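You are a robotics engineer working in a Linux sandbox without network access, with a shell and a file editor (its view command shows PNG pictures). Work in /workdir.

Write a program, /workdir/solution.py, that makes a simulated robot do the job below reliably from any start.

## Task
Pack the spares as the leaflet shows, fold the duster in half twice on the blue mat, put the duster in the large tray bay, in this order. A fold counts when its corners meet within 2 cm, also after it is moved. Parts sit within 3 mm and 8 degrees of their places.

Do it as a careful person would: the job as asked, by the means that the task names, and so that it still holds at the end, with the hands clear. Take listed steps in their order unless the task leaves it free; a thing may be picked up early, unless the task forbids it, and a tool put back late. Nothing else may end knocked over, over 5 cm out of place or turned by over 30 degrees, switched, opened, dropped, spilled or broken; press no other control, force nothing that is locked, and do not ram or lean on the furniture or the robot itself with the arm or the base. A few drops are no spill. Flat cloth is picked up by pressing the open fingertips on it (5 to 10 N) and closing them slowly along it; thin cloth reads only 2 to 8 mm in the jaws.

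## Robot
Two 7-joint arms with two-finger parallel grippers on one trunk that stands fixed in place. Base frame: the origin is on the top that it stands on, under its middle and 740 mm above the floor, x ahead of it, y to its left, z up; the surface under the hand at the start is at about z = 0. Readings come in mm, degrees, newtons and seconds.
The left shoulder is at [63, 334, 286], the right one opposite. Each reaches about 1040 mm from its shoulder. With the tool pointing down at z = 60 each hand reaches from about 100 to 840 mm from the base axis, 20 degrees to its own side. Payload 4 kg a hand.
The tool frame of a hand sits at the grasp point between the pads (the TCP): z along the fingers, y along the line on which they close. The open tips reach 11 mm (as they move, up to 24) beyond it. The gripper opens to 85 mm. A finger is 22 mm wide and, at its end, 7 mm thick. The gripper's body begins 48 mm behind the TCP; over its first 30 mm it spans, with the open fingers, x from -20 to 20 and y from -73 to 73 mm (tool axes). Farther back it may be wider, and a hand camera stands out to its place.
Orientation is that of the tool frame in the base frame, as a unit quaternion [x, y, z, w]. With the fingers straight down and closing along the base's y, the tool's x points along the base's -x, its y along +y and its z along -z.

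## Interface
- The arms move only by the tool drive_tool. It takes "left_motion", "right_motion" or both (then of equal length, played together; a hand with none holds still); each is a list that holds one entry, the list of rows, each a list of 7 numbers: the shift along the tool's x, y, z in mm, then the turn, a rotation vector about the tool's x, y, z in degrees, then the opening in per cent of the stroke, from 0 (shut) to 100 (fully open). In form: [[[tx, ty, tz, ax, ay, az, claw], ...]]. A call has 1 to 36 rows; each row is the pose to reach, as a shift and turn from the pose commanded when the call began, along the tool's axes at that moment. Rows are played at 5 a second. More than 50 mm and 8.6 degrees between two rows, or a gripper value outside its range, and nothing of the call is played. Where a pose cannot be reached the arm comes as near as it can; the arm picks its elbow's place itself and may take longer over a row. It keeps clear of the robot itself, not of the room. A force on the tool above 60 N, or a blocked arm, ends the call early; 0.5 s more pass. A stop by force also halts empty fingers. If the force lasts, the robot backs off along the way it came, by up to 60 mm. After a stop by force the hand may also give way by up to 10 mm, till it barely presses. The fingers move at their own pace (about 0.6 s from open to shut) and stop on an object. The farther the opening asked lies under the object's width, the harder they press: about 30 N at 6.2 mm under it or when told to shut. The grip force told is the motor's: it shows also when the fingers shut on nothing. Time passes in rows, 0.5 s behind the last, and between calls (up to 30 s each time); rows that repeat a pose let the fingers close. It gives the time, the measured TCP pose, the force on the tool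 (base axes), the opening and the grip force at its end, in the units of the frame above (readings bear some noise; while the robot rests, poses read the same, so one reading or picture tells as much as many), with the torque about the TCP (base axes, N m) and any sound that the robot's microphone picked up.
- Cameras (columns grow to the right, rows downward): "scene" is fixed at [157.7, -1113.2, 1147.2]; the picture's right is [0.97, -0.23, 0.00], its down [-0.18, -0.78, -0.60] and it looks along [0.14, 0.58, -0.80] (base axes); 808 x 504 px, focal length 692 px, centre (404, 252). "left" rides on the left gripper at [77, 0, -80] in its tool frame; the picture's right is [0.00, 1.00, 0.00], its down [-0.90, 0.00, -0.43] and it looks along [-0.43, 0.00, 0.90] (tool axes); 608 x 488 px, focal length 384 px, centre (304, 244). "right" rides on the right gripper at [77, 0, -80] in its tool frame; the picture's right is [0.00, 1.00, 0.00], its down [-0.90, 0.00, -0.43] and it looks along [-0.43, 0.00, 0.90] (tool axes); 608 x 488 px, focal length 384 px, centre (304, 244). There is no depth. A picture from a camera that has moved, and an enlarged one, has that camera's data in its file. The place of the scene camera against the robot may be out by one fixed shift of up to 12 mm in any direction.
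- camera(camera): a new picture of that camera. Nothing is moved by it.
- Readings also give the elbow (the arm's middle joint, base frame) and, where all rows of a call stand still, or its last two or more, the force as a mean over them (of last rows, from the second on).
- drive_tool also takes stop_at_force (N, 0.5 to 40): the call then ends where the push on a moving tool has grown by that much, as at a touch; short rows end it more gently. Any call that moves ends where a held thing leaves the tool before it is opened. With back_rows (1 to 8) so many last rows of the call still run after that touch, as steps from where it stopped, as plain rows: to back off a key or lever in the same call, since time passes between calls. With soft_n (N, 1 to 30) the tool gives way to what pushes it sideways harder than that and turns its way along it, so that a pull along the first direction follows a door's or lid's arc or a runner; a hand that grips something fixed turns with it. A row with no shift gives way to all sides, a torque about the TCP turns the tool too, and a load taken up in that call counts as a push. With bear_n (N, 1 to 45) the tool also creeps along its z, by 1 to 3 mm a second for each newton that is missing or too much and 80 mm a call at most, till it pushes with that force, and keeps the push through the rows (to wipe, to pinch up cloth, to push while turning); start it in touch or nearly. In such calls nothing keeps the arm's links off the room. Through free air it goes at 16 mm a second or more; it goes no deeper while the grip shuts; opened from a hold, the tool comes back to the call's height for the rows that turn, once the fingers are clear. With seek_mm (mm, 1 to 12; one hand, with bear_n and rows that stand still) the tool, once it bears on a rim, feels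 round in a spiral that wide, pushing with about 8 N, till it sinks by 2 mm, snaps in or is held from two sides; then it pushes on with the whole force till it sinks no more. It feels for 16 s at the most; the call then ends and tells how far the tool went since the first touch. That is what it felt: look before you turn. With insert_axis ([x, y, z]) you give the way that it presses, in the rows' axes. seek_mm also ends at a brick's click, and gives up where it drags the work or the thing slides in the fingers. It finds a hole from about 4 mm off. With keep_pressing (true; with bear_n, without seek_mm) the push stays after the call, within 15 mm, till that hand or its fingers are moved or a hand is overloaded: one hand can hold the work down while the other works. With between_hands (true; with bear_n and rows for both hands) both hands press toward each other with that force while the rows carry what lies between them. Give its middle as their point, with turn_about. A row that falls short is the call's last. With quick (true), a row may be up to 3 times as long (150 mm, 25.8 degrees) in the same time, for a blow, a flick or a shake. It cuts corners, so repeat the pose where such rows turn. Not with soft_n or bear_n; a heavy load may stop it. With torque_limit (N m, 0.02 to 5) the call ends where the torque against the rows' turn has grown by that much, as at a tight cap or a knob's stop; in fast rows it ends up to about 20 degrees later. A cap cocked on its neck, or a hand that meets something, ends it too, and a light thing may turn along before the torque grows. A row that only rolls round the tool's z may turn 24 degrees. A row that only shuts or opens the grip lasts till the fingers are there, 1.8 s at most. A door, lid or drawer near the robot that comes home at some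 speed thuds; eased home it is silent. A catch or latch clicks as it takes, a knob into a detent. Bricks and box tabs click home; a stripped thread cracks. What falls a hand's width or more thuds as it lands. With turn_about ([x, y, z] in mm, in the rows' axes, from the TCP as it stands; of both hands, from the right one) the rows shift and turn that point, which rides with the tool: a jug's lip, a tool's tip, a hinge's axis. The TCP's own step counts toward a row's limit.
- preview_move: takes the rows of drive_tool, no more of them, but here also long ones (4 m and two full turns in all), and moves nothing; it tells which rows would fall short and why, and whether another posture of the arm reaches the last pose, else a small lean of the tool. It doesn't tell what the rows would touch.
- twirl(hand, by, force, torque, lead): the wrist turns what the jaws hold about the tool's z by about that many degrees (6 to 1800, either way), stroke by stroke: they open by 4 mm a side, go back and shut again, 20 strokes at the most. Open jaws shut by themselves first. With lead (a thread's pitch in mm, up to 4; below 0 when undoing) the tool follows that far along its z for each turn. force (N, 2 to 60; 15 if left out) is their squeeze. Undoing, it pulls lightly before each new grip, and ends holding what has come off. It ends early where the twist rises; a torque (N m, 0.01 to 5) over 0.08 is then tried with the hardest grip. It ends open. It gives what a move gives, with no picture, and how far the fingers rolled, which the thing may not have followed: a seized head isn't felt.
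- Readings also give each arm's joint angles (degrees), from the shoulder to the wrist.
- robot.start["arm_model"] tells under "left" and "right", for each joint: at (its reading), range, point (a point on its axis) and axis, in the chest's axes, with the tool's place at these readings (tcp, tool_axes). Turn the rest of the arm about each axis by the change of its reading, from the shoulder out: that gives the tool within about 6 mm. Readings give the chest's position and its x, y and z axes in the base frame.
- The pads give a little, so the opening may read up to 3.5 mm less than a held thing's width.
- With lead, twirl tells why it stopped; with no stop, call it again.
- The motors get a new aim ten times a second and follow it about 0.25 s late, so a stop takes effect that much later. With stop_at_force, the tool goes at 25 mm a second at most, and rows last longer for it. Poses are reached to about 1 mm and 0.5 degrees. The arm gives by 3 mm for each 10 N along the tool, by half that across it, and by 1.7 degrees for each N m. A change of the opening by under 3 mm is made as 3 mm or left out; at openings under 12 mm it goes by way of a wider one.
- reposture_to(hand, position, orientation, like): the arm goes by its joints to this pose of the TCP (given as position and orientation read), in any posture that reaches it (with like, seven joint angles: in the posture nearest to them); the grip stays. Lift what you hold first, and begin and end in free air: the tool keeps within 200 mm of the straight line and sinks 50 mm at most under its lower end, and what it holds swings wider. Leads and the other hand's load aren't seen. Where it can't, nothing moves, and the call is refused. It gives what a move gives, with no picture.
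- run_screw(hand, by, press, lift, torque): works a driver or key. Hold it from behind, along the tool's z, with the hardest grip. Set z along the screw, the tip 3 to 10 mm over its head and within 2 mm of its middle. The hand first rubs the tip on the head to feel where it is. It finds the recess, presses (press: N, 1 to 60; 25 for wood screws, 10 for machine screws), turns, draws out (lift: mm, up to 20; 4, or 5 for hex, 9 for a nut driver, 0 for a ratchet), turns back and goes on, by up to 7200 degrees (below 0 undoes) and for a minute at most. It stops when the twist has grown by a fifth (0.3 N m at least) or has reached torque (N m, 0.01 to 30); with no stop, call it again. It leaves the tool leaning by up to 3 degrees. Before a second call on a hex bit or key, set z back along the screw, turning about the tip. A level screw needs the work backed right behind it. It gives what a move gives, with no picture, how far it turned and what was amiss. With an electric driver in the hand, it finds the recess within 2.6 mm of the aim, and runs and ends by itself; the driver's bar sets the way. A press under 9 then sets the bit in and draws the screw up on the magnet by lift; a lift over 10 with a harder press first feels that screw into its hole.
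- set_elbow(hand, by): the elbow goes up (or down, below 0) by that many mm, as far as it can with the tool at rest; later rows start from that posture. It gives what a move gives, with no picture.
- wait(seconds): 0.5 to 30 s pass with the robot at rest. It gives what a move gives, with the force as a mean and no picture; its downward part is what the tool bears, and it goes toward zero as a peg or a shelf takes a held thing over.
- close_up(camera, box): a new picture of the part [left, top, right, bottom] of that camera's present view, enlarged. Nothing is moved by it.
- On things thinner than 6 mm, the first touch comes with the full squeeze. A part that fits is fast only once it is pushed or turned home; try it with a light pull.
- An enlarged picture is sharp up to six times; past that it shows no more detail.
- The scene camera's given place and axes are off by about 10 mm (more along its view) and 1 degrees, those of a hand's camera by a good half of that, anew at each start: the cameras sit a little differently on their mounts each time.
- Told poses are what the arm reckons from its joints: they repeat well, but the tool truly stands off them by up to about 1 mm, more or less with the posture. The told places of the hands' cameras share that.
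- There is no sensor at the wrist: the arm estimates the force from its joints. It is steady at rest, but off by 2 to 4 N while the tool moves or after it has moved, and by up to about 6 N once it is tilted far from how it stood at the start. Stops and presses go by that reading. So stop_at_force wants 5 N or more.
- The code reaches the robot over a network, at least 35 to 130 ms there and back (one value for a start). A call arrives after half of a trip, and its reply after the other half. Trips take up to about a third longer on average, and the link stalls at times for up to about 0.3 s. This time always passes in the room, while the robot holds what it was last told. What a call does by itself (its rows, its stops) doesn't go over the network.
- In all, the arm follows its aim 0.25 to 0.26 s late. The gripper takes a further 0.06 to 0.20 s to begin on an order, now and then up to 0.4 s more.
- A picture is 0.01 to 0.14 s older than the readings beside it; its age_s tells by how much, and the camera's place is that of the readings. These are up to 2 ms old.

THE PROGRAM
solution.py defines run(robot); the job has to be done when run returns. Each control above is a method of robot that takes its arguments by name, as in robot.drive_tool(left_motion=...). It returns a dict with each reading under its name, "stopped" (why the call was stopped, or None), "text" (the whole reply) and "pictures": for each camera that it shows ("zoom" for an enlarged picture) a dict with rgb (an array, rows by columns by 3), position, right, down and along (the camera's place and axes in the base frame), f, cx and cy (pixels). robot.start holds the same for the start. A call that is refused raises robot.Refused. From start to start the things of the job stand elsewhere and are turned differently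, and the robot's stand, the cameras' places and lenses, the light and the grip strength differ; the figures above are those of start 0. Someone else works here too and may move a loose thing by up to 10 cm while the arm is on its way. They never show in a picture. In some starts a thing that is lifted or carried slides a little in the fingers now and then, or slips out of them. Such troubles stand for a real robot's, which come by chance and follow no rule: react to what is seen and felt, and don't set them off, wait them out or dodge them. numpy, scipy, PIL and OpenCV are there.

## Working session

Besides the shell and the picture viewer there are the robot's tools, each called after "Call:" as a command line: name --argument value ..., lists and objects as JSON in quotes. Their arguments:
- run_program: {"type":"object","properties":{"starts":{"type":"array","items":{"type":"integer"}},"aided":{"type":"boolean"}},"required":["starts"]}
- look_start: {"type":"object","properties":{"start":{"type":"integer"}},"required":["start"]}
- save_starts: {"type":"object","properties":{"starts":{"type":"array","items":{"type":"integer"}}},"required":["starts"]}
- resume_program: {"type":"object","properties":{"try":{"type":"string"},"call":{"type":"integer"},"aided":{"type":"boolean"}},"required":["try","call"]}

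Start 0 reads:
time_s: 0.0
left_position: [538.0, -75.8, 322.0]
left_orientation: [0.0, 1.0, 0.0, 0.0]
left_contact_force: [0.0, 0.0, 0.0]
left_moment: [0.0, 0.0, 0.0]
left_gripper_width: 85.1
left_grip_force: 0.0
left_joint angles: [39.9, 49.9, -1.6, 26.3, 1.3, 103.7, 139.4]
left_elbow: [311.0, 127.8, 557.0]
right_position: [487.4, -518.1, 272.6]
right_orientation: [0.0, 1.0, -0.001, 0.0]
right_contact_force: [0.0, 0.0, 0.0]
right_moment: [0.0, 0.0, 0.0]
right_gripper_width: 85.1
right_grip_force: 0.1
right_joint angles: [3.4, 26.4, 42.2, 84.7, -17.9, 75.8, -139.8]
right_elbow: [251.0, -326.0, 661.1]
chest position: [0.2, -0.0, 285.8]
chest axes: [[1.0, 0.0, 0.0], [0.0, 1.0, 0.0], [0.0, 0.0, 1.0]]
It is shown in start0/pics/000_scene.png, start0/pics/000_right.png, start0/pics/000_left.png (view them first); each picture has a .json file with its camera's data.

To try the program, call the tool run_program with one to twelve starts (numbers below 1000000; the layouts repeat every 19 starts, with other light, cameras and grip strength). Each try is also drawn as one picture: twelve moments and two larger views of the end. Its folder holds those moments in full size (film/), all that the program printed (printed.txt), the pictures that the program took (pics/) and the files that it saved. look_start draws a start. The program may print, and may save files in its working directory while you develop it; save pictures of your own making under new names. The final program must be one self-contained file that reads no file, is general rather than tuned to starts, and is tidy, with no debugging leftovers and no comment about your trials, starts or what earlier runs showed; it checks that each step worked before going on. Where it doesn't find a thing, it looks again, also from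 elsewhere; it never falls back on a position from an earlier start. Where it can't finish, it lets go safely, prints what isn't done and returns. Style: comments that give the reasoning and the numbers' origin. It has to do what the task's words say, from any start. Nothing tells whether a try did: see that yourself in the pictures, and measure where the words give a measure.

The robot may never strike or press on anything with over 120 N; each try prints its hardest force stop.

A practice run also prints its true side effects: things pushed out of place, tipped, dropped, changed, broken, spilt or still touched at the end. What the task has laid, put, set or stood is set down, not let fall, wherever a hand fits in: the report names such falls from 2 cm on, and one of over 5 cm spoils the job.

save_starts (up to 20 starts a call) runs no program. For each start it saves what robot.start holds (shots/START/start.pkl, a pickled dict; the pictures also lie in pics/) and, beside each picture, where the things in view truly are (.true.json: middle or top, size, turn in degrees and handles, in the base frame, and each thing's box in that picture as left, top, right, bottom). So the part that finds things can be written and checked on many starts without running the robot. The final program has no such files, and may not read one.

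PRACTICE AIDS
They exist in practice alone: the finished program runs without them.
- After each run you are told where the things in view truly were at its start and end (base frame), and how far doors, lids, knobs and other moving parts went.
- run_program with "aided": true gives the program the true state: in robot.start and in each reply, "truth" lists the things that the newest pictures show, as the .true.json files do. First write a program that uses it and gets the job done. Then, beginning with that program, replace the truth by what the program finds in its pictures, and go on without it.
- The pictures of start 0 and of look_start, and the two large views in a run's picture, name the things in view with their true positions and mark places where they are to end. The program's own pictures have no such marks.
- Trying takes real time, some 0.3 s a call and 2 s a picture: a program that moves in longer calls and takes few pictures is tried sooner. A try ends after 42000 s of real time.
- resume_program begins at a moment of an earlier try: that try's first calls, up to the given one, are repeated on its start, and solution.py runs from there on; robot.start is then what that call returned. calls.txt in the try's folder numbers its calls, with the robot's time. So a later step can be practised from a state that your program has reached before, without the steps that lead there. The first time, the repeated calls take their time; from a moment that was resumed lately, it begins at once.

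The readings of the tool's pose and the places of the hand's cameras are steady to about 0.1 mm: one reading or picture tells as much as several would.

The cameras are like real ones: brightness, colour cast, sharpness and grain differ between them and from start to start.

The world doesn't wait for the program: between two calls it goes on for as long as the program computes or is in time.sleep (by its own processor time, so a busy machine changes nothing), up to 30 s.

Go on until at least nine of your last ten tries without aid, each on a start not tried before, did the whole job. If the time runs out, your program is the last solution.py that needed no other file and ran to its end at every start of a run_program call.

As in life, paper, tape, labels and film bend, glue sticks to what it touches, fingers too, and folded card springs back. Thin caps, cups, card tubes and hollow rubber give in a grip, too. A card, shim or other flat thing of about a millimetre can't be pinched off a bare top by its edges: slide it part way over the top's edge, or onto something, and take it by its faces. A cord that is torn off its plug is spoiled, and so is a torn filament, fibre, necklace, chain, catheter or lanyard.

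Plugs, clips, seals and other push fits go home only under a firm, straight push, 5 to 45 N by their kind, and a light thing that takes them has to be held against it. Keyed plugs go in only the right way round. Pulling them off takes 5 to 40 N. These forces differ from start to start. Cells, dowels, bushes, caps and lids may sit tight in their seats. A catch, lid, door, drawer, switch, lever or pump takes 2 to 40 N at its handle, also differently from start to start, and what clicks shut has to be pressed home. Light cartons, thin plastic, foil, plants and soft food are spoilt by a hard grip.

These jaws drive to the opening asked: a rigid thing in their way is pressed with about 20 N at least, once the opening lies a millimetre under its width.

```bash
cd /workdir; ls -laR . | head -50; cat start0/pics/*.json; nproc; free -g; python3 -V
```

```text
.:
total 16
drwxr-xr-x  4 agent agent 4096 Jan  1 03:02 .
drwxr-xr-x 22 root  root  4096 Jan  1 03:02 ..
drwxr-xr-x  2 agent agent 4096 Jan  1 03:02 pics
drwxr-xr-x  3 agent agent 4096 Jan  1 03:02 start0

./pics:
total 8
drwxr-xr-x 2 agent agent 4096 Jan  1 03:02 .
drwxr-xr-x 4 agent agent 4096 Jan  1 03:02 ..

./start0:
total 12
drwxr-xr-x 3 agent agent 4096 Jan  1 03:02 .
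drwxr-xr-x 4 agent agent 4096 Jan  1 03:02 ..
drwxr-xr-x 2 agent agent 4096 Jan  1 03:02 pics

./start0/pics:
total 1480
drwxr-xr-x 2 agent agent   4096 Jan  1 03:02 .
drwxr-xr-x 3 agent agent   4096 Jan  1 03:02 ..
-rw-r--r-- 1 agent agent    192 Jan  1  1970 000_left.json
-rw-r--r-- 1 agent agent 384358 Jan  1  1970 000_left.png
-rw-r--r-- 1 agent agent    195 Jan  1  1970 000_right.json
-rw-r--r-- 1 agent agent 465197 Jan  1  1970 000_right.png
-rw-r--r-- 1 agent agent    198 Jan  1  1970 000_scene.json
-rw-r--r-- 1 agent agent 640852 Jan  1  1970 000_scene.png
{"position": [460.4, -77.3, 402.1], "right": [0.002, 1.0, 0.0009], "down": [0.9027, -0.0022, 0.4303], "along": [0.4303, -0.0001, -0.9027], "f": 383.5, "cx": 304.0, "cy": 244.0, "age_s": 0.039}{"position": [409.9, -517.6, 352.4], "right": [0.0025, 1.0, -0.0005], "down": [0.9028, -0.0021, 0.4303], "along": [0.4303, -0.0015, -0.9028], "f": 383.5, "cx": 304.0, "cy": 244.0, "age_s": 0.028}{"position": [157.7, -1113.2, 1147.2], "right": [0.9741, -0.2263, 0.0], "down": [-0.1815, -0.7813, -0.5972], "along": [0.1352, 0.5817, -0.8021], "f": 692.4, "cx": 404.0, "cy": 252.0, "age_s": 0.038}2
               total        used        free      shared  buff/cache   available
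Mem:               3           0           3           0           0           3
Swap:              0           0           0
Python 3.13.15
```

View /workdir/start0/pics/000_scene.png

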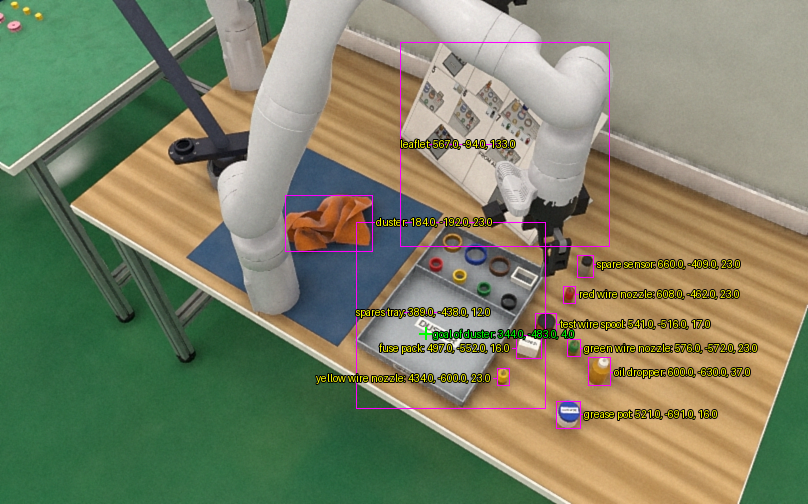

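View /workdir/start0/pics/000_right.png

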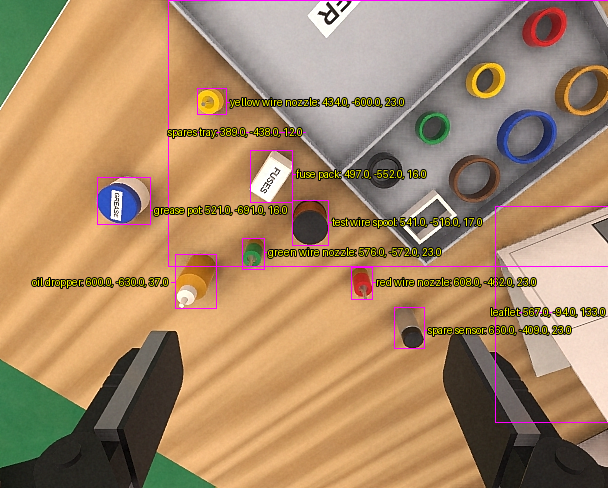

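View /workdir/start0/pics/000_left.png

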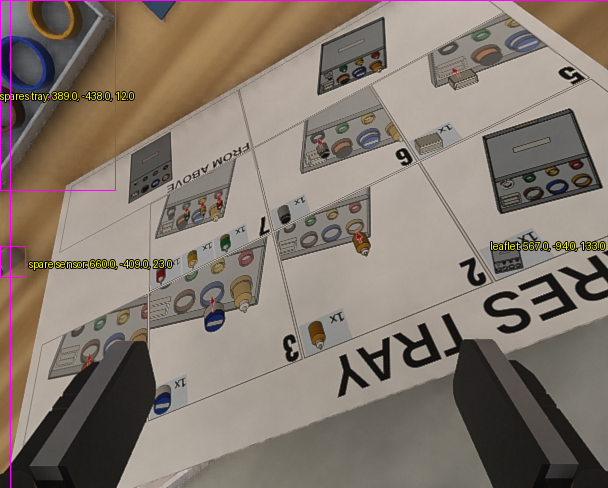

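Call:
save_starts --starts '[0,1,2,3,4,5,6,7,8,9,10,11,12,13,14,15,16,17,18]'

```text
shots/0: start.pkl, pics/000_scene.true.json, pics/000_right.true.json, pics/000_left.true.json
shots/1: start.pkl, pics/000_scene.true.json, pics/000_right.true.json, pics/000_left.true.json
shots/2: start.pkl, pics/000_scene.true.json, pics/000_right.true.json, pics/000_left.true.json
shots/3: start.pkl, pics/000_scene.true.json, pics/000_right.true.json, pics/000_left.true.json
shots/4: start.pkl, pics/000_scene.true.json, pics/000_right.true.json, pics/000_left.true.json
shots/5: start.pkl, pics/000_scene.true.json, pics/000_right.true.json, pics/000_left.true.json
shots/6: start.pkl, pics/000_scene.true.json, pics/000_right.true.json, pics/000_left.true.json
shots/7: start.pkl, pics/000_scene.true.json, pics/000_right.true.json, pics/000_left.true.json
shots/8: start.pkl, pics/000_scene.true.json, pics/000_right.true.json, pics/000_left.true.json
shots/9: start.pkl, pics/000_scene.true.json, pics/000_right.true.json, pics/000_left.true.json
shots/10: start.pkl, pics/000_scene.true.json, pics/000_right.true.json, pics/000_left.true.json
shots/11: start.pkl, pics/000_scene.true.json, pics/000_right.true.json, pics/000_left.true.json
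shots/12: start.pkl, pics/000_scene.true.json, pics/000_right.true.json, pics/000_left.true.json
shots/13: start.pkl, pics/000_scene.true.json, pics/000_right.true.json, pics/000_left.true.json
shots/14: start.pkl, pics/000_scene.true.json, pics/000_right.true.json, pics/000_left.true.json
shots/15: start.pkl, pics/000_scene.true.json, pics/000_right.true.json, pics/000_left.true.json
shots/16: start.pkl, pics/000_scene.true.json, pics/000_right.true.json, pics/000_left.true.json
shots/17: start.pkl, pics/000_scene.true.json, pics/000_right.true.json, pics/000_left.true.json
shots/18: start.pkl, pics/000_scene.true.json, pics/000_right.true.json, pics/000_left.true.json
```

```bash
cd /workdir; ls -R shots/0; cat shots/0/pics/000_scene.true.json; python3 -c "
import pickle
d=pickle.load(open('shots/0/start.pkl','rb'))
for k,v in d.items():
    if k=='pictures':
        for c,p in v.items(): print(c,{a:(b if a!='rgb' else b.shape) for a,b in p.items()})
    else: print(k,repr(v))
"; pip list 2>/dev/null
```

```text
shots/0:
pics
start.pkl

shots/0/pics:
000_left.json
000_left.png
000_left.true.json
000_right.json
000_right.png
000_right.true.json
000_scene.json
000_scene.png
000_scene.true.json
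{"time_s": 0.0, "things": [{"name": "spares tray", "centre": [389.0, -438.0, 12.0], "size": [226.0, 330.0, 24.0], "yaw": -45.0, "tilt": 0, "foot_top_z": [0.0, 24.0], "box": [356, 222, 545, 408]}, {"name": "red wire nozzle", "centre": [608.0, -462.0, 23.0], "size": [18.0, 18.0, 46.0], "yaw": -26.0, "tilt": 0, "foot_top_z": [0.0, 46.0], "box": [563, 286, 575, 303]}, {"name": "yellow wire nozzle", "centre": [434.0, -600.0, 23.0], "size": [18.0, 18.0, 46.0], "yaw": -18.0, "tilt": 0, "foot_top_z": [0.0, 46.0], "box": [497, 368, 509, 385]}, {"name": "green wire nozzle", "centre": [576.0, -572.0, 23.0], "size": [18.0, 18.0, 46.0], "yaw": -57.0, "tilt": 0, "foot_top_z": [0.0, 46.0], "box": [567, 339, 580, 356]}, {"name": "spare sensor", "centre": [660.0, -409.0, 23.0], "size": [22.0, 22.0, 46.0], "yaw": -68.0, "tilt": 0, "foot_top_z": [0.0, 46.0], "box": [577, 255, 593, 277]}, {"name": "oil dropper", "centre": [600.0, -630.0, 37.0], "size": [30.0, 30.0, 74.0], "yaw": -82.0, "tilt": 0, "foot_top_z": [0.0, 74.0], "box": [588, 357, 610, 385]}, {"name": "grease pot", "centre": [521.0, -691.0, 16.0], "size": [36.0, 36.0, 32.0], "yaw": -14.0, "tilt": 0, "foot_top_z": [0.0, 32.0], "box": [556, 401, 580, 428]}, {"name": "test wire spool", "centre": [541.0, -516.0, 17.0], "size": [33.0, 33.0, 34.0], "yaw": -57.0, "tilt": 0, "foot_top_z": [0.0, 34.0], "box": [535, 313, 556, 337]}, {"name": "fuse pack", "centre": [497.0, -552.0, 16.0], "size": [36.0, 22.0, 32.0], "yaw": -34.0, "tilt": 0, "foot_top_z": [0.0, 32.0], "box": [516, 335, 541, 358]}, {"name": "duster", "centre": [184.0, -192.0, 23.0], "corners": [[257.0, -252.0, 4.0], [275.0, -135.0, 19.0], [106.0, -166.0, 31.0], [86.0, -217.0, 16.0]], "top_z": 65.0, "own_corners": [[86.0, -217.0, 16.0], [173.0, -241.0, 5.0], [193.0, -240.0, 18.0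], [220.0, -118.0, 4.0]], "lies_open": 0.24, "box": [285, 195, 372, 251]}, {"name": "blue mat", "top": [159.0, -202.0, 3.0], "size": [380.0, 380.0], "yaw": -45.0}, {"name": "large tray bay", "top": [344.0, -483.0, 4.0], "size": [218.0, 196.0], "yaw": -45.0}, {"name": "leaflet", "centre": [567.0, -94.0, 133.0], "size": [420.0, 193.0, 265.0], "yaw": -63.0, "tilt": 0, "foot_top_z": [0.0, 265.0], "box": [400, 42, 609, 246]}]}stopped None
text 'time_s: 0.0\nleft_position: [538.0, -75.8, 322.0]\nleft_orientation: [0.0, 1.0, 0.0, 0.0]\nleft_contact_force: [0.0, 0.0, 0.0]\nleft_moment: [0.0, 0.0, 0.0]\nleft_gripper_width: 85.1\nleft_grip_force: 0.0\nleft_joint angles: [39.9, 49.9, -1.6, 26.3, 1.3, 103.7, 139.4]\nleft_elbow: [311.0, 127.8, 557.0]\nright_position: [487.4, -518.1, 272.6]\nright_orientation: [0.0, 1.0, -0.001, 0.0]\nright_contact_force: [0.0, 0.0, 0.0]\nright_moment: [0.0, 0.0, 0.0]\nright_gripper_width: 85.1\nright_grip_force: 0.1\nright_joint angles: [3.4, 26.4, 42.2, 84.7, -17.9, 75.8, -139.8]\nright_elbow: [251.0, -326.0, 661.1]\nchest position: [0.2, -0.0, 285.8]\nchest axes: [[1.0, 0.0, 0.0], [0.0, 1.0, 0.0], [0.0, 0.0, 1.0]]'
time_s 0.0
left_position [538.0, -75.8, 322.0]
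left_orientation [0.0, 1.0, 0.0, 0.0]
left_contact_force [0.0, 0.0, 0.0]
left_moment [0.0, 0.0, 0.0]
left_gripper_width 85.1
left_grip_force 0.0
left_joint angles [39.9, 49.9, -1.6, 26.3, 1.3, 103.7, 139.4]
left_elbow [311.0, 127.8, 557.0]
right_position [487.4, -518.1, 272.6]
right_orientation [0.0, 1.0, -0.001, 0.0]
right_contact_force [0.0, 0.0, 0.0]
right_moment [0.0, 0.0, 0.0]
right_gripper_width 85.1
right_grip_force 0.1
right_joint angles [3.4, 26.4, 42.2, 84.7, -17.9, 75.8, -139.8]
right_elbow [251.0, -326.0, 661.1]
chest position [0.2, -0.0, 285.8]
chest axes [[1.0, 0.0, 0.0], [0.0, 1.0, 0.0], [0.0, 0.0, 1.0]]
scene {'position': array([  157.7, -1113.2,  1147.2]), 'right': array([ 0.9741, -0.2263,  0.    ]), 'down': array([-0.1815, -0.7813, -0.5972]), 'along': array([ 0.1352,  0.5817, -0.8021]), 'f': 692.4, 'cx': 404.0, 'cy': 252.0, 'age_s': 0.038, 'rgb': (504, 808, 3)}
right {'position': array([ 409.9, -517.6,  352.4]), 'right': array([ 2.5e-03,  1.0e+00, -5.0e-04]), 'down': array([ 0.9028, -0.0021,  0.4303]), 'along': array([ 0.4303, -0.0015, -0.9028]), 'f': 383.5, 'cx': 304.0, 'cy': 244.0, 'age_s': 0.028, 'rgb': (488, 608, 3)}
left {'position': array([460.4, -77.3, 402.1]), 'right': array([2.e-03, 1.e+00, 9.e-04]), 'down': array([ 0.9027, -0.0022,  0.4303]), 'along': array([ 4.303e-01, -1.000e-04, -9.027e-01]), 'f': 383.5, 'cx': 304.0, 'cy': 244.0, 'age_s': 0.039, 'rgb': (488, 608, 3)}
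arm_model {'left': {'at': [39.85, 49.93, -1.63, 26.35, 1.3, 103.72, 139.4], 'range': [[-175.0, 175.0], [-126.0, 126.0], [-175.0, 175.0], [2.0, 145.0], [-175.0, 175.0], [-117.0, 117.0], [-175.0, 175.0]], 'point': [[60.0, 330.0, -128.3], [63.4, 334.1, 0.0], [191.1, 235.9, 135.5], [310.5, 127.9, 271.0], [460.1, -8.7, 320.6], [538.1, -75.8, 345.8], [538.1, -75.9, 178.3]], 'axis': [[0.0, 0.0, -1.0], [0.6408, 0.7677, 0.0], [0.5875, -0.4904, 0.6437], [0.6546, 0.7557, -0.0218], [0.7376, -0.6321, 0.2374], [0.6507, 0.7594, 0.0003], [0.0003, 0.0001, -1.0]], 'slides': [False, False, False, False, False, False, False], 'tcp': [538.1, -75.9, 36.3], 'tool_axes': [[-1.0, -0.0001, -0.0003], [-0.0001, 1.0, 0.0001], [0.0003, 0.0001, -1.0]]}, 'right': {'at': [3.37, 26.39, 42.18, 84.65, -17.88, 75.79, -139.82], 'range': [[-175.0, 175.0], [-126.0, 126.0], [-175.0, 175.0], [2.0, 145.0], [-175.0, 175.0], [-117.0, 117.0], [-175.0, 175.0]], 'point': [[60.0, -330.0, -128.3], [60.3, -335.4, 0.0], [154.0, -336.2, 188.5], [250.9, -325.8, 375.0], [408.8, -451.4, 322.2], [487.3, -517.6, 296.3], [487.5, -517.7, 128.8]], 'axis': [[0.0, 0.0, 1.0], [-0.0587, 0.9983, 0.0], [-0.4437, -0.0261, -0.8958], [0.557, 0.775, -0.2985], [-0.7403, 0.6262, 0.2445], [0.6456, 0.7636, -0.0008], [-0.0003, 0.0013, 1.0]], 'slides': [False, False, False, False, False, False, False], 'tcp': [487.5, -517.9, -13.2], 'tool_axes': [[-1.0, 0.0005, -0.0003], [0.0005, 1.0, -0.0013], [0.0003, -0.0013, -1.0]]}}
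```

```bash
cd /workdir; mkdir -p tmp; python3 -c "
import pickle,numpy as np
from PIL import Image,ImageDraw
for g in range(4):
    im=Image.new('RGB',(808*2,504*3))
    for j in range(6):
        i=g*6+j
        if i>18: break
        d=pickle.load(open(f'shots/{i}/start.pkl','rb'))
        a=Image.fromarray(d['pictures']['scene']['rgb']); ImageDraw.Draw(a).text((5,5),str(i),fill=(255,255,0))
        im.paste(a,((j%2)*808,(j//2)*504))
    im.save(f'tmp/m{g}.png')
"
```

```text
(no output)
```

View /workdir/tmp/m0.png

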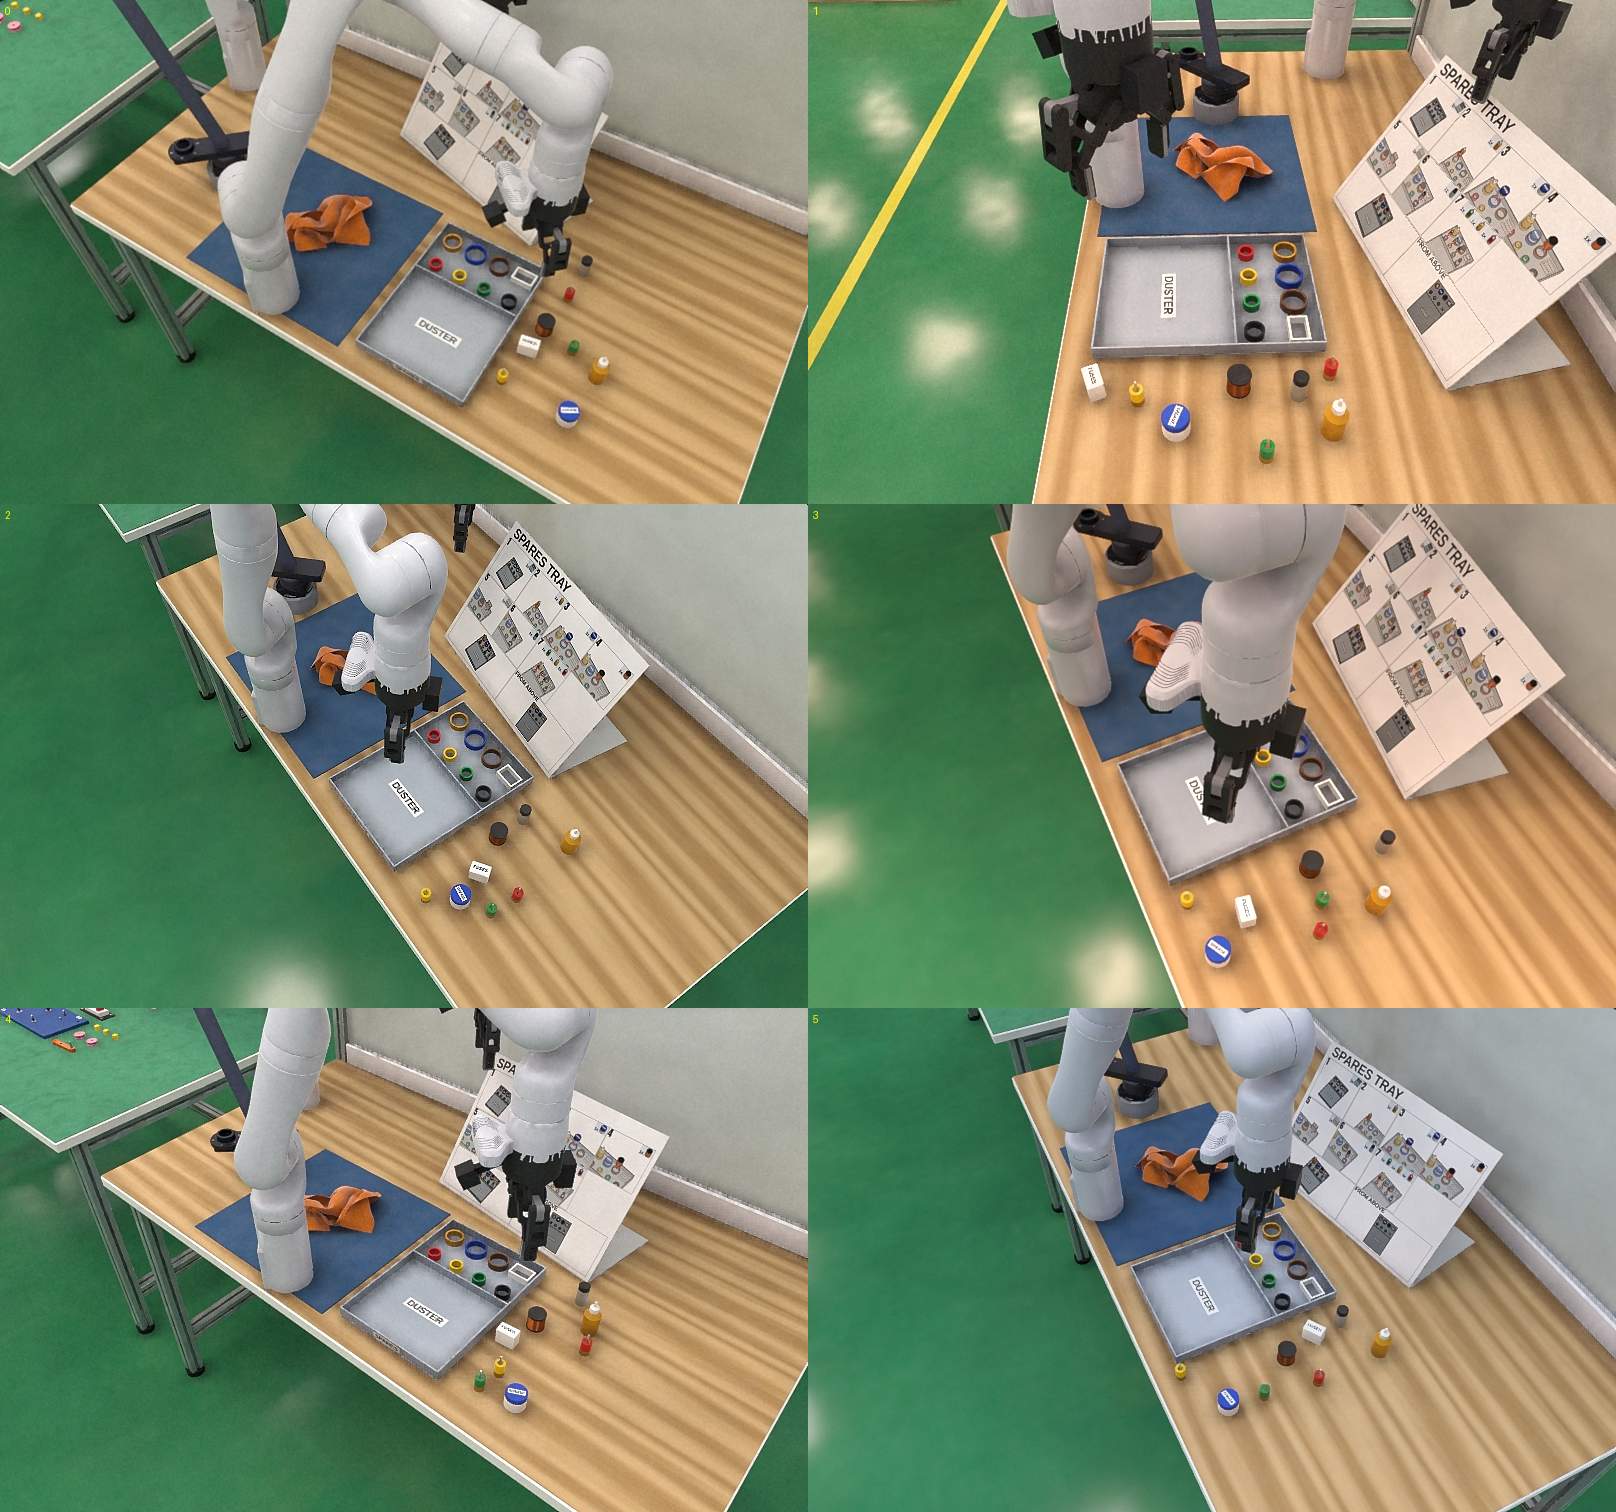

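View /workdir/tmp/m1.png

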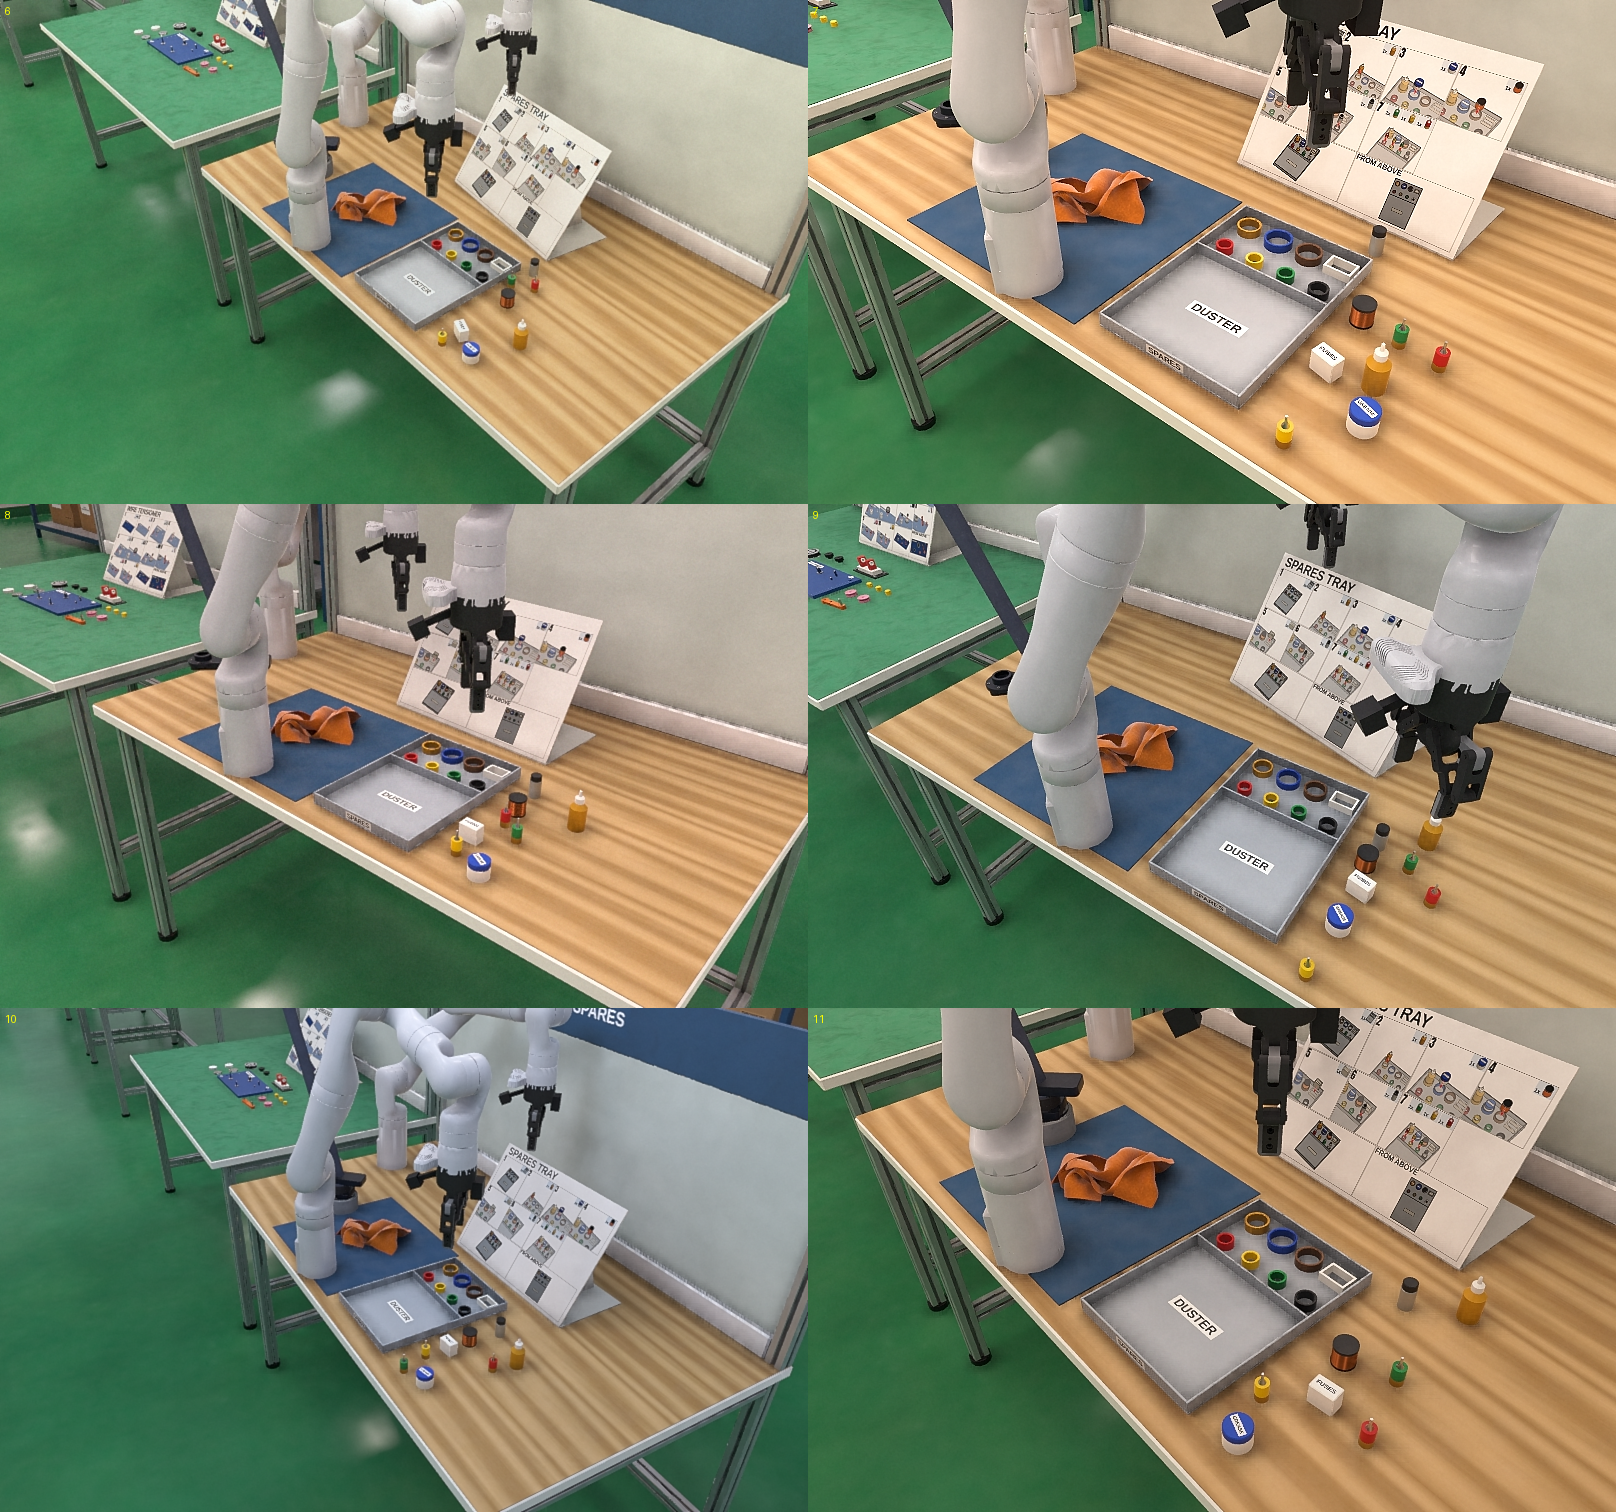

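View /workdir/tmp/m2.png

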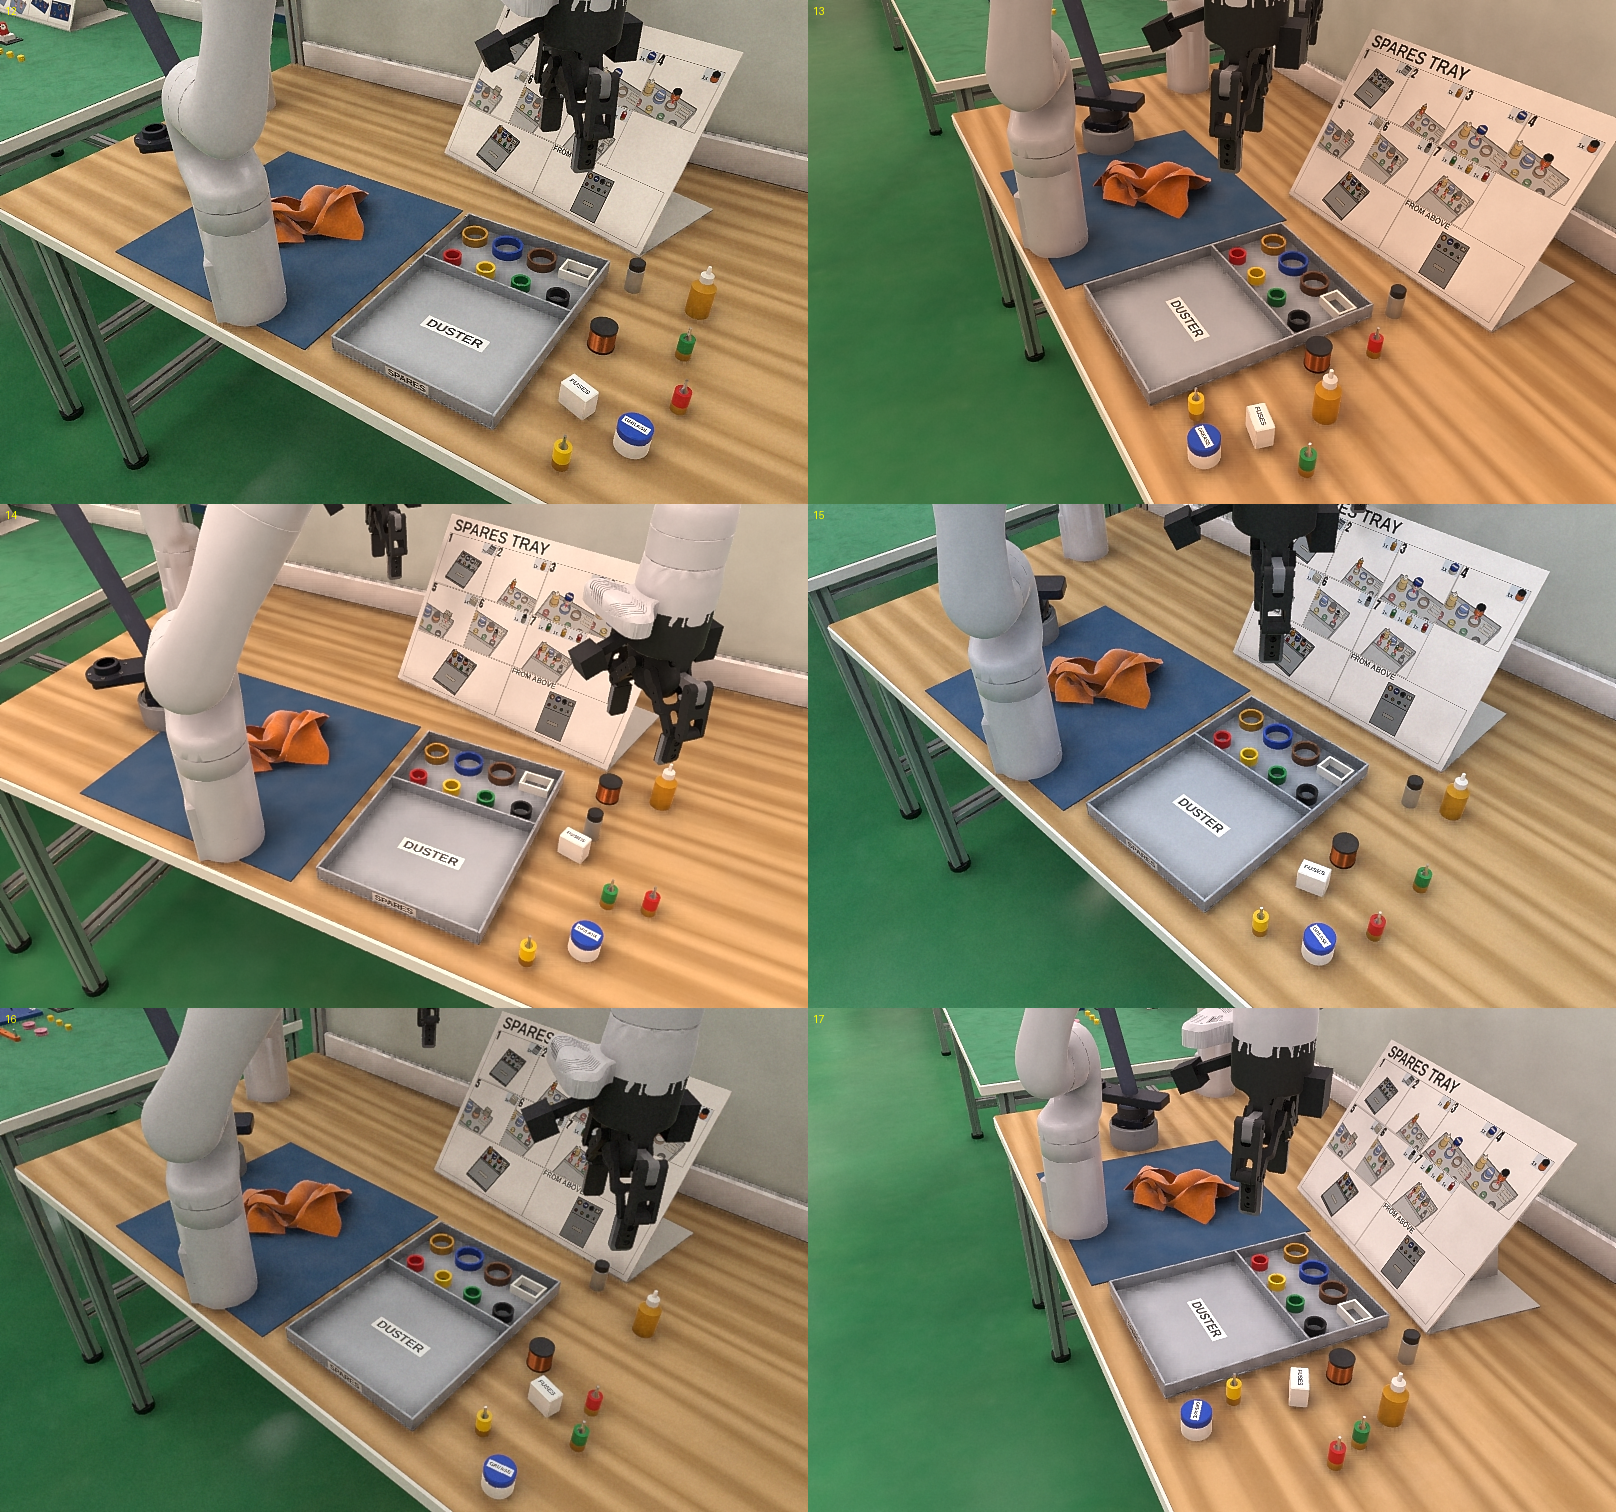

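```bash
cd /workdir; python3 -c "
import json,pickle
for i in range(19):
    T={}
    for c in ['scene','left','right']:
        for t in json.load(open(f'shots/{i}/pics/000_{c}.true.json'))['things']: T[t['name']]=t
    d=pickle.load(open(f'shots/{i}/start.pkl','rb'))
    print(i,'L',d['left_position'],'R',d['right_position'],d['chest position'], 'cam',d['pictures']['scene']['position'],len(T))
    print('    ',' | '.join(f\"{n.split()[-1]} {[int(x) for x in T[n].get('centre',T[n].get('top'))]} {T[n].get('yaw')} {[int(x) for x in T[n].get('size',[])]}\" for n in ['spares tray','blue mat','leaflet','large tray bay'] if n in T), T['duster']['centre'],T['duster'].get('lies_open'))
"
```

```text
0 L [538.0, -75.8, 322.0] R [487.4, -518.1, 272.6] [0.2, -0.0, 285.8] cam [  157.7 -1113.2  1147.2] 13
     tray [389, -438, 12] -45.0 [226, 330, 24] | mat [159, -202, 3] -45.0 [380, 380] | leaflet [567, -94, 133] -63.0 [420, 193, 265] | bay [344, -483, 4] -45.0 [218, 196] [184.0, -192.0, 23.0] 0.24
1 L [544.0, -6.9, 276.8] R [391.5, -560.3, 350.9] [-0.0, 0.2, 285.7] cam [ 763.9 -833.   696.6] 13
     tray [354, -403, 12] -45.0 [226, 330, 24] | mat [124, -166, 3] -45.0 [380, 380] | leaflet [586, -112, 133] -34.0 [420, 193, 265] | bay [309, -448, 4] -45.0 [218, 196] [148.0, -157.0, 23.0] 0.24
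2 L [376.0, -4.2, 257.2] R [351.7, -544.2, 325.4] [-0.1, -0.0, 285.8] cam [  457.6 -1115.4  1174.5] 12
     tray [389, -438, 12] -45.0 [226, 330, 24] | leaflet [563, -163, 133] -52.0 [420, 193, 265] | bay [344, -483, 4] -45.0 [218, 196] [184.0, -192.0, 23.0] 0.24
3 L [453.6, -77.1, 351.4] R [437.5, -605.3, 323.7] [-0.0, -0.0, 285.8] cam [ 520.8 -917.1  858.5] 13
     tray [389, -438, 12] -45.0 [226, 330, 24] | mat [159, -201, 3] -45.0 [380, 380] | leaflet [614, -139, 133] -54.0 [420, 193, 265] | bay [344, -483, 4] -45.0 [218, 196] [184.0, -192.0, 23.0] 0.24
4 L [453.2, -77.9, 321.5] R [424.3, -590.4, 310.1] [0.1, -0.1, 285.8] cam [  206.1 -1311.9   940. ] 13
     tray [354, -403, 12] -45.0 [226, 330, 24] | mat [124, -166, 3] -45.0 [380, 380] | leaflet [580, -166, 133] -54.0 [420, 193, 265] | bay [309, -448, 4] -45.0 [218, 196] [148.0, -157.0, 23.0] 0.24
5 L [376.6, -20.5, 344.5] R [459.9, -537.9, 314.5] [-0.2, 0.1, 285.9] cam [  640.5 -1191.6  1081.7] 13
     tray [389, -438, 12] -45.0 [226, 330, 24] | mat [159, -201, 3] -45.0 [380, 380] | leaflet [588, -138, 133] -33.0 [420, 193, 265] | bay [344, -483, 4] -45.0 [218, 196] [184.0, -192.0, 23.0] 0.24
6 L [542.6, -30.6, 312.9] R [381.3, -548.5, 337.9] [0.1, -0.1, 285.8] cam [  454.5 -1707.7  1076.6] 13
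     tray [389, -438, 12] -45.0 [226, 330, 24] | mat [159, -201, 3] -45.0 [380, 380] | leaflet [606, -135, 133] -55.0 [420, 193, 265] | bay [344, -483, 4] -45.0 [218, 196] [184.0, -192.0, 23.0] 0.24
7 L [374.7, -36.1, 339.6] R [386.5, -504.7, 326.9] [0.1, 0.0, 285.6] cam [  209.1 -1110.9   636.5] 13
     tray [354, -403, 12] -45.0 [226, 330, 24] | mat [124, -166, 3] -45.0 [380, 380] | leaflet [614, -134, 133] -49.0 [420, 193, 265] | bay [309, -448, 4] -45.0 [218, 196] [148.0, -157.0, 23.0] 0.24
8 L [373.2, -48.2, 252.8] R [446.2, -606.5, 266.0] [0.2, 0.2, 285.7] cam [  276.  -1546.    674.5] 13
     tray [389, -438, 12] -45.0 [226, 330, 24] | mat [159, -201, 3] -45.0 [380, 380] | leaflet [577, -136, 133] -48.0 [420, 193, 265] | bay [344, -483, 4] -45.0 [218, 196] [184.0, -192.0, 23.0] 0.24
9 L [542.7, -26.4, 319.6] R [469.0, -588.6, 275.2] [0.0, -0.1, 285.7] cam [ 158.  -988.   689.9] 13
     tray [354, -403, 12] -45.0 [226, 330, 24] | mat [124, -166, 3] -45.0 [380, 380] | leaflet [575, -81, 133] -63.0 [420, 193, 265] | bay [309, -448, 4] -45.0 [218, 196] [148.0, -157.0, 23.0] 0.24
10 L [542.2, -42.0, 298.8] R [445.1, -532.1, 291.3] [-0.2, 0.0, 285.8] cam [  674.7 -1691.5   981.3] 13
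     tray [354, -403, 12] -45.0 [226, 330, 24] | mat [124, -166, 3] -45.0 [380, 380] | leaflet [590, -187, 133] -44.0 [420, 193, 265] | bay [309, -448, 4] -45.0 [218, 196] [148.0, -157.0, 23.0] 0.24
11 L [375.4, -23.3, 255.7] R [396.6, -485.6, 332.9] [-0.1, 0.0, 285.8] cam [  384.1 -1065.6   696.7] 13
     tray [354, -403, 12] -45.0 [226, 330, 24] | mat [124, -166, 3] -45.0 [380, 380] | leaflet [603, -113, 133] -47.0 [420, 193, 265] | bay [309, -448, 4] -45.0 [218, 196] [148.0, -157.0, 23.0] 0.24
12 L [539.5, -66.6, 288.2] R [416.9, -468.6, 272.0] [0.1, 0.0, 285.8] cam [  157.4 -1065.2   602.2] 13
     tray [354, -403, 12] -45.0 [226, 330, 24] | mat [124, -166, 3] -45.0 [380, 380] | leaflet [591, -110, 133] -61.0 [420, 193, 265] | bay [309, -448, 4] -45.0 [218, 196] [148.0, -157.0, 23.0] 0.24
13 L [375.7, -19.5, 241.6] R [389.5, -489.0, 302.6] [-0.0, 0.1, 285.9] cam [  531.3 -1078.1   612.4] 13
     tray [354, -403, 12] -45.0 [226, 330, 24] | mat [124, -166, 3] -45.0 [380, 380] | leaflet [603, -146, 133] -39.0 [420, 193, 265] | bay [309, -448, 4] -45.0 [218, 196] [148.0, -157.0, 23.0] 0.24
14 L [374.7, -40.6, 244.5] R [503.3, -558.8, 246.3] [-0.0, 0.1, 285.9] cam [   84.4 -1060.6   682.9] 13
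     tray [354, -403, 12] -45.0 [226, 330, 24] | mat [124, -166, 3] -45.0 [380, 380] | leaflet [593, -137, 133] -58.0 [420, 193, 265] | bay [309, -448, 4] -45.0 [218, 196] [148.0, -157.0, 23.0] 0.24
15 L [541.7, -42.6, 281.8] R [379.2, -492.3, 332.6] [-0.1, 0.1, 285.9] cam [  316.3 -1069.6   708. ] 13
     tray [354, -403, 12] -45.0 [226, 330, 24] | mat [124, -166, 3] -45.0 [380, 380] | leaflet [580, -145, 133] -46.0 [420, 193, 265] | bay [309, -448, 4] -45.0 [218, 196] [148.0, -157.0, 23.0] 0.24
16 L [375.7, -17.5, 267.2] R [507.3, -554.7, 282.7] [0.1, 0.1, 285.8] cam [  263.1 -1090.9   664. ] 13
     tray [354, -403, 12] -45.0 [226, 330, 24] | mat [124, -166, 3] -45.0 [380, 380] | leaflet [603, -126, 133] -52.0 [420, 193, 265] | bay [309, -448, 4] -45.0 [218, 196] [148.0, -157.0, 23.0] 0.24
17 L [374.3, -37.8, 339.9] R [439.4, -564.5, 283.5] [0.1, 0.1, 285.8] cam [  584.4 -1124.2   605.7] 13
     tray [389, -438, 12] -45.0 [226, 330, 24] | mat [159, -202, 3] -45.0 [380, 380] | leaflet [577, -175, 133] -51.0 [420, 193, 265] | bay [344, -483, 4] -45.0 [218, 196] [184.0, -192.0, 23.0] 0.24
18 L [543.1, -7.9, 313.0] R [429.3, -618.1, 277.4] [-0.0, -0.1, 285.8] cam [ 1129.4 -1967.3  1275.4] 13
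     tray [354, -403, 12] -45.0 [226, 330, 24] | mat [124, -166, 3] -45.0 [380, 380] | leaflet [594, -119, 133] -36.0 [420, 193, 265] | bay [309, -448, 4] -45.0 [218, 196] [148.0, -157.0, 23.0] 0.24
```

```bash
cd /workdir; cat > solution.py <<'EOF'
import numpy as np, os, sys
def run(robot):
    print(os.getcwd(), os.listdir('.'), sys.version)
    print(os.path.exists('/workdir/tmp'))
    print([m for m in dir(robot) if not m.startswith('__')])
    print(robot.start.get('truth'))
    r=robot.close_up(camera='scene', box=[520,40,808,330]); print(r['text'], r['pictures'].keys())
    for b in ([540,50,680,170],[640,70,808,200],[500,110,660,240],[570,160,720,290]):
        r=robot.close_up(camera='scene', box=b)
    r=robot.close_up(camera='scene', box=[270,140,420,240])
    r=robot.close_up(camera='scene', box=[400,210,600,340])
    r=robot.close_up(camera='scene', box=[370,330,600,490])
    print({k:(v if k!='rgb' else v.shape) for k,v in r['pictures']['zoom'].items()})
EOF
```

```text
(no output)
```

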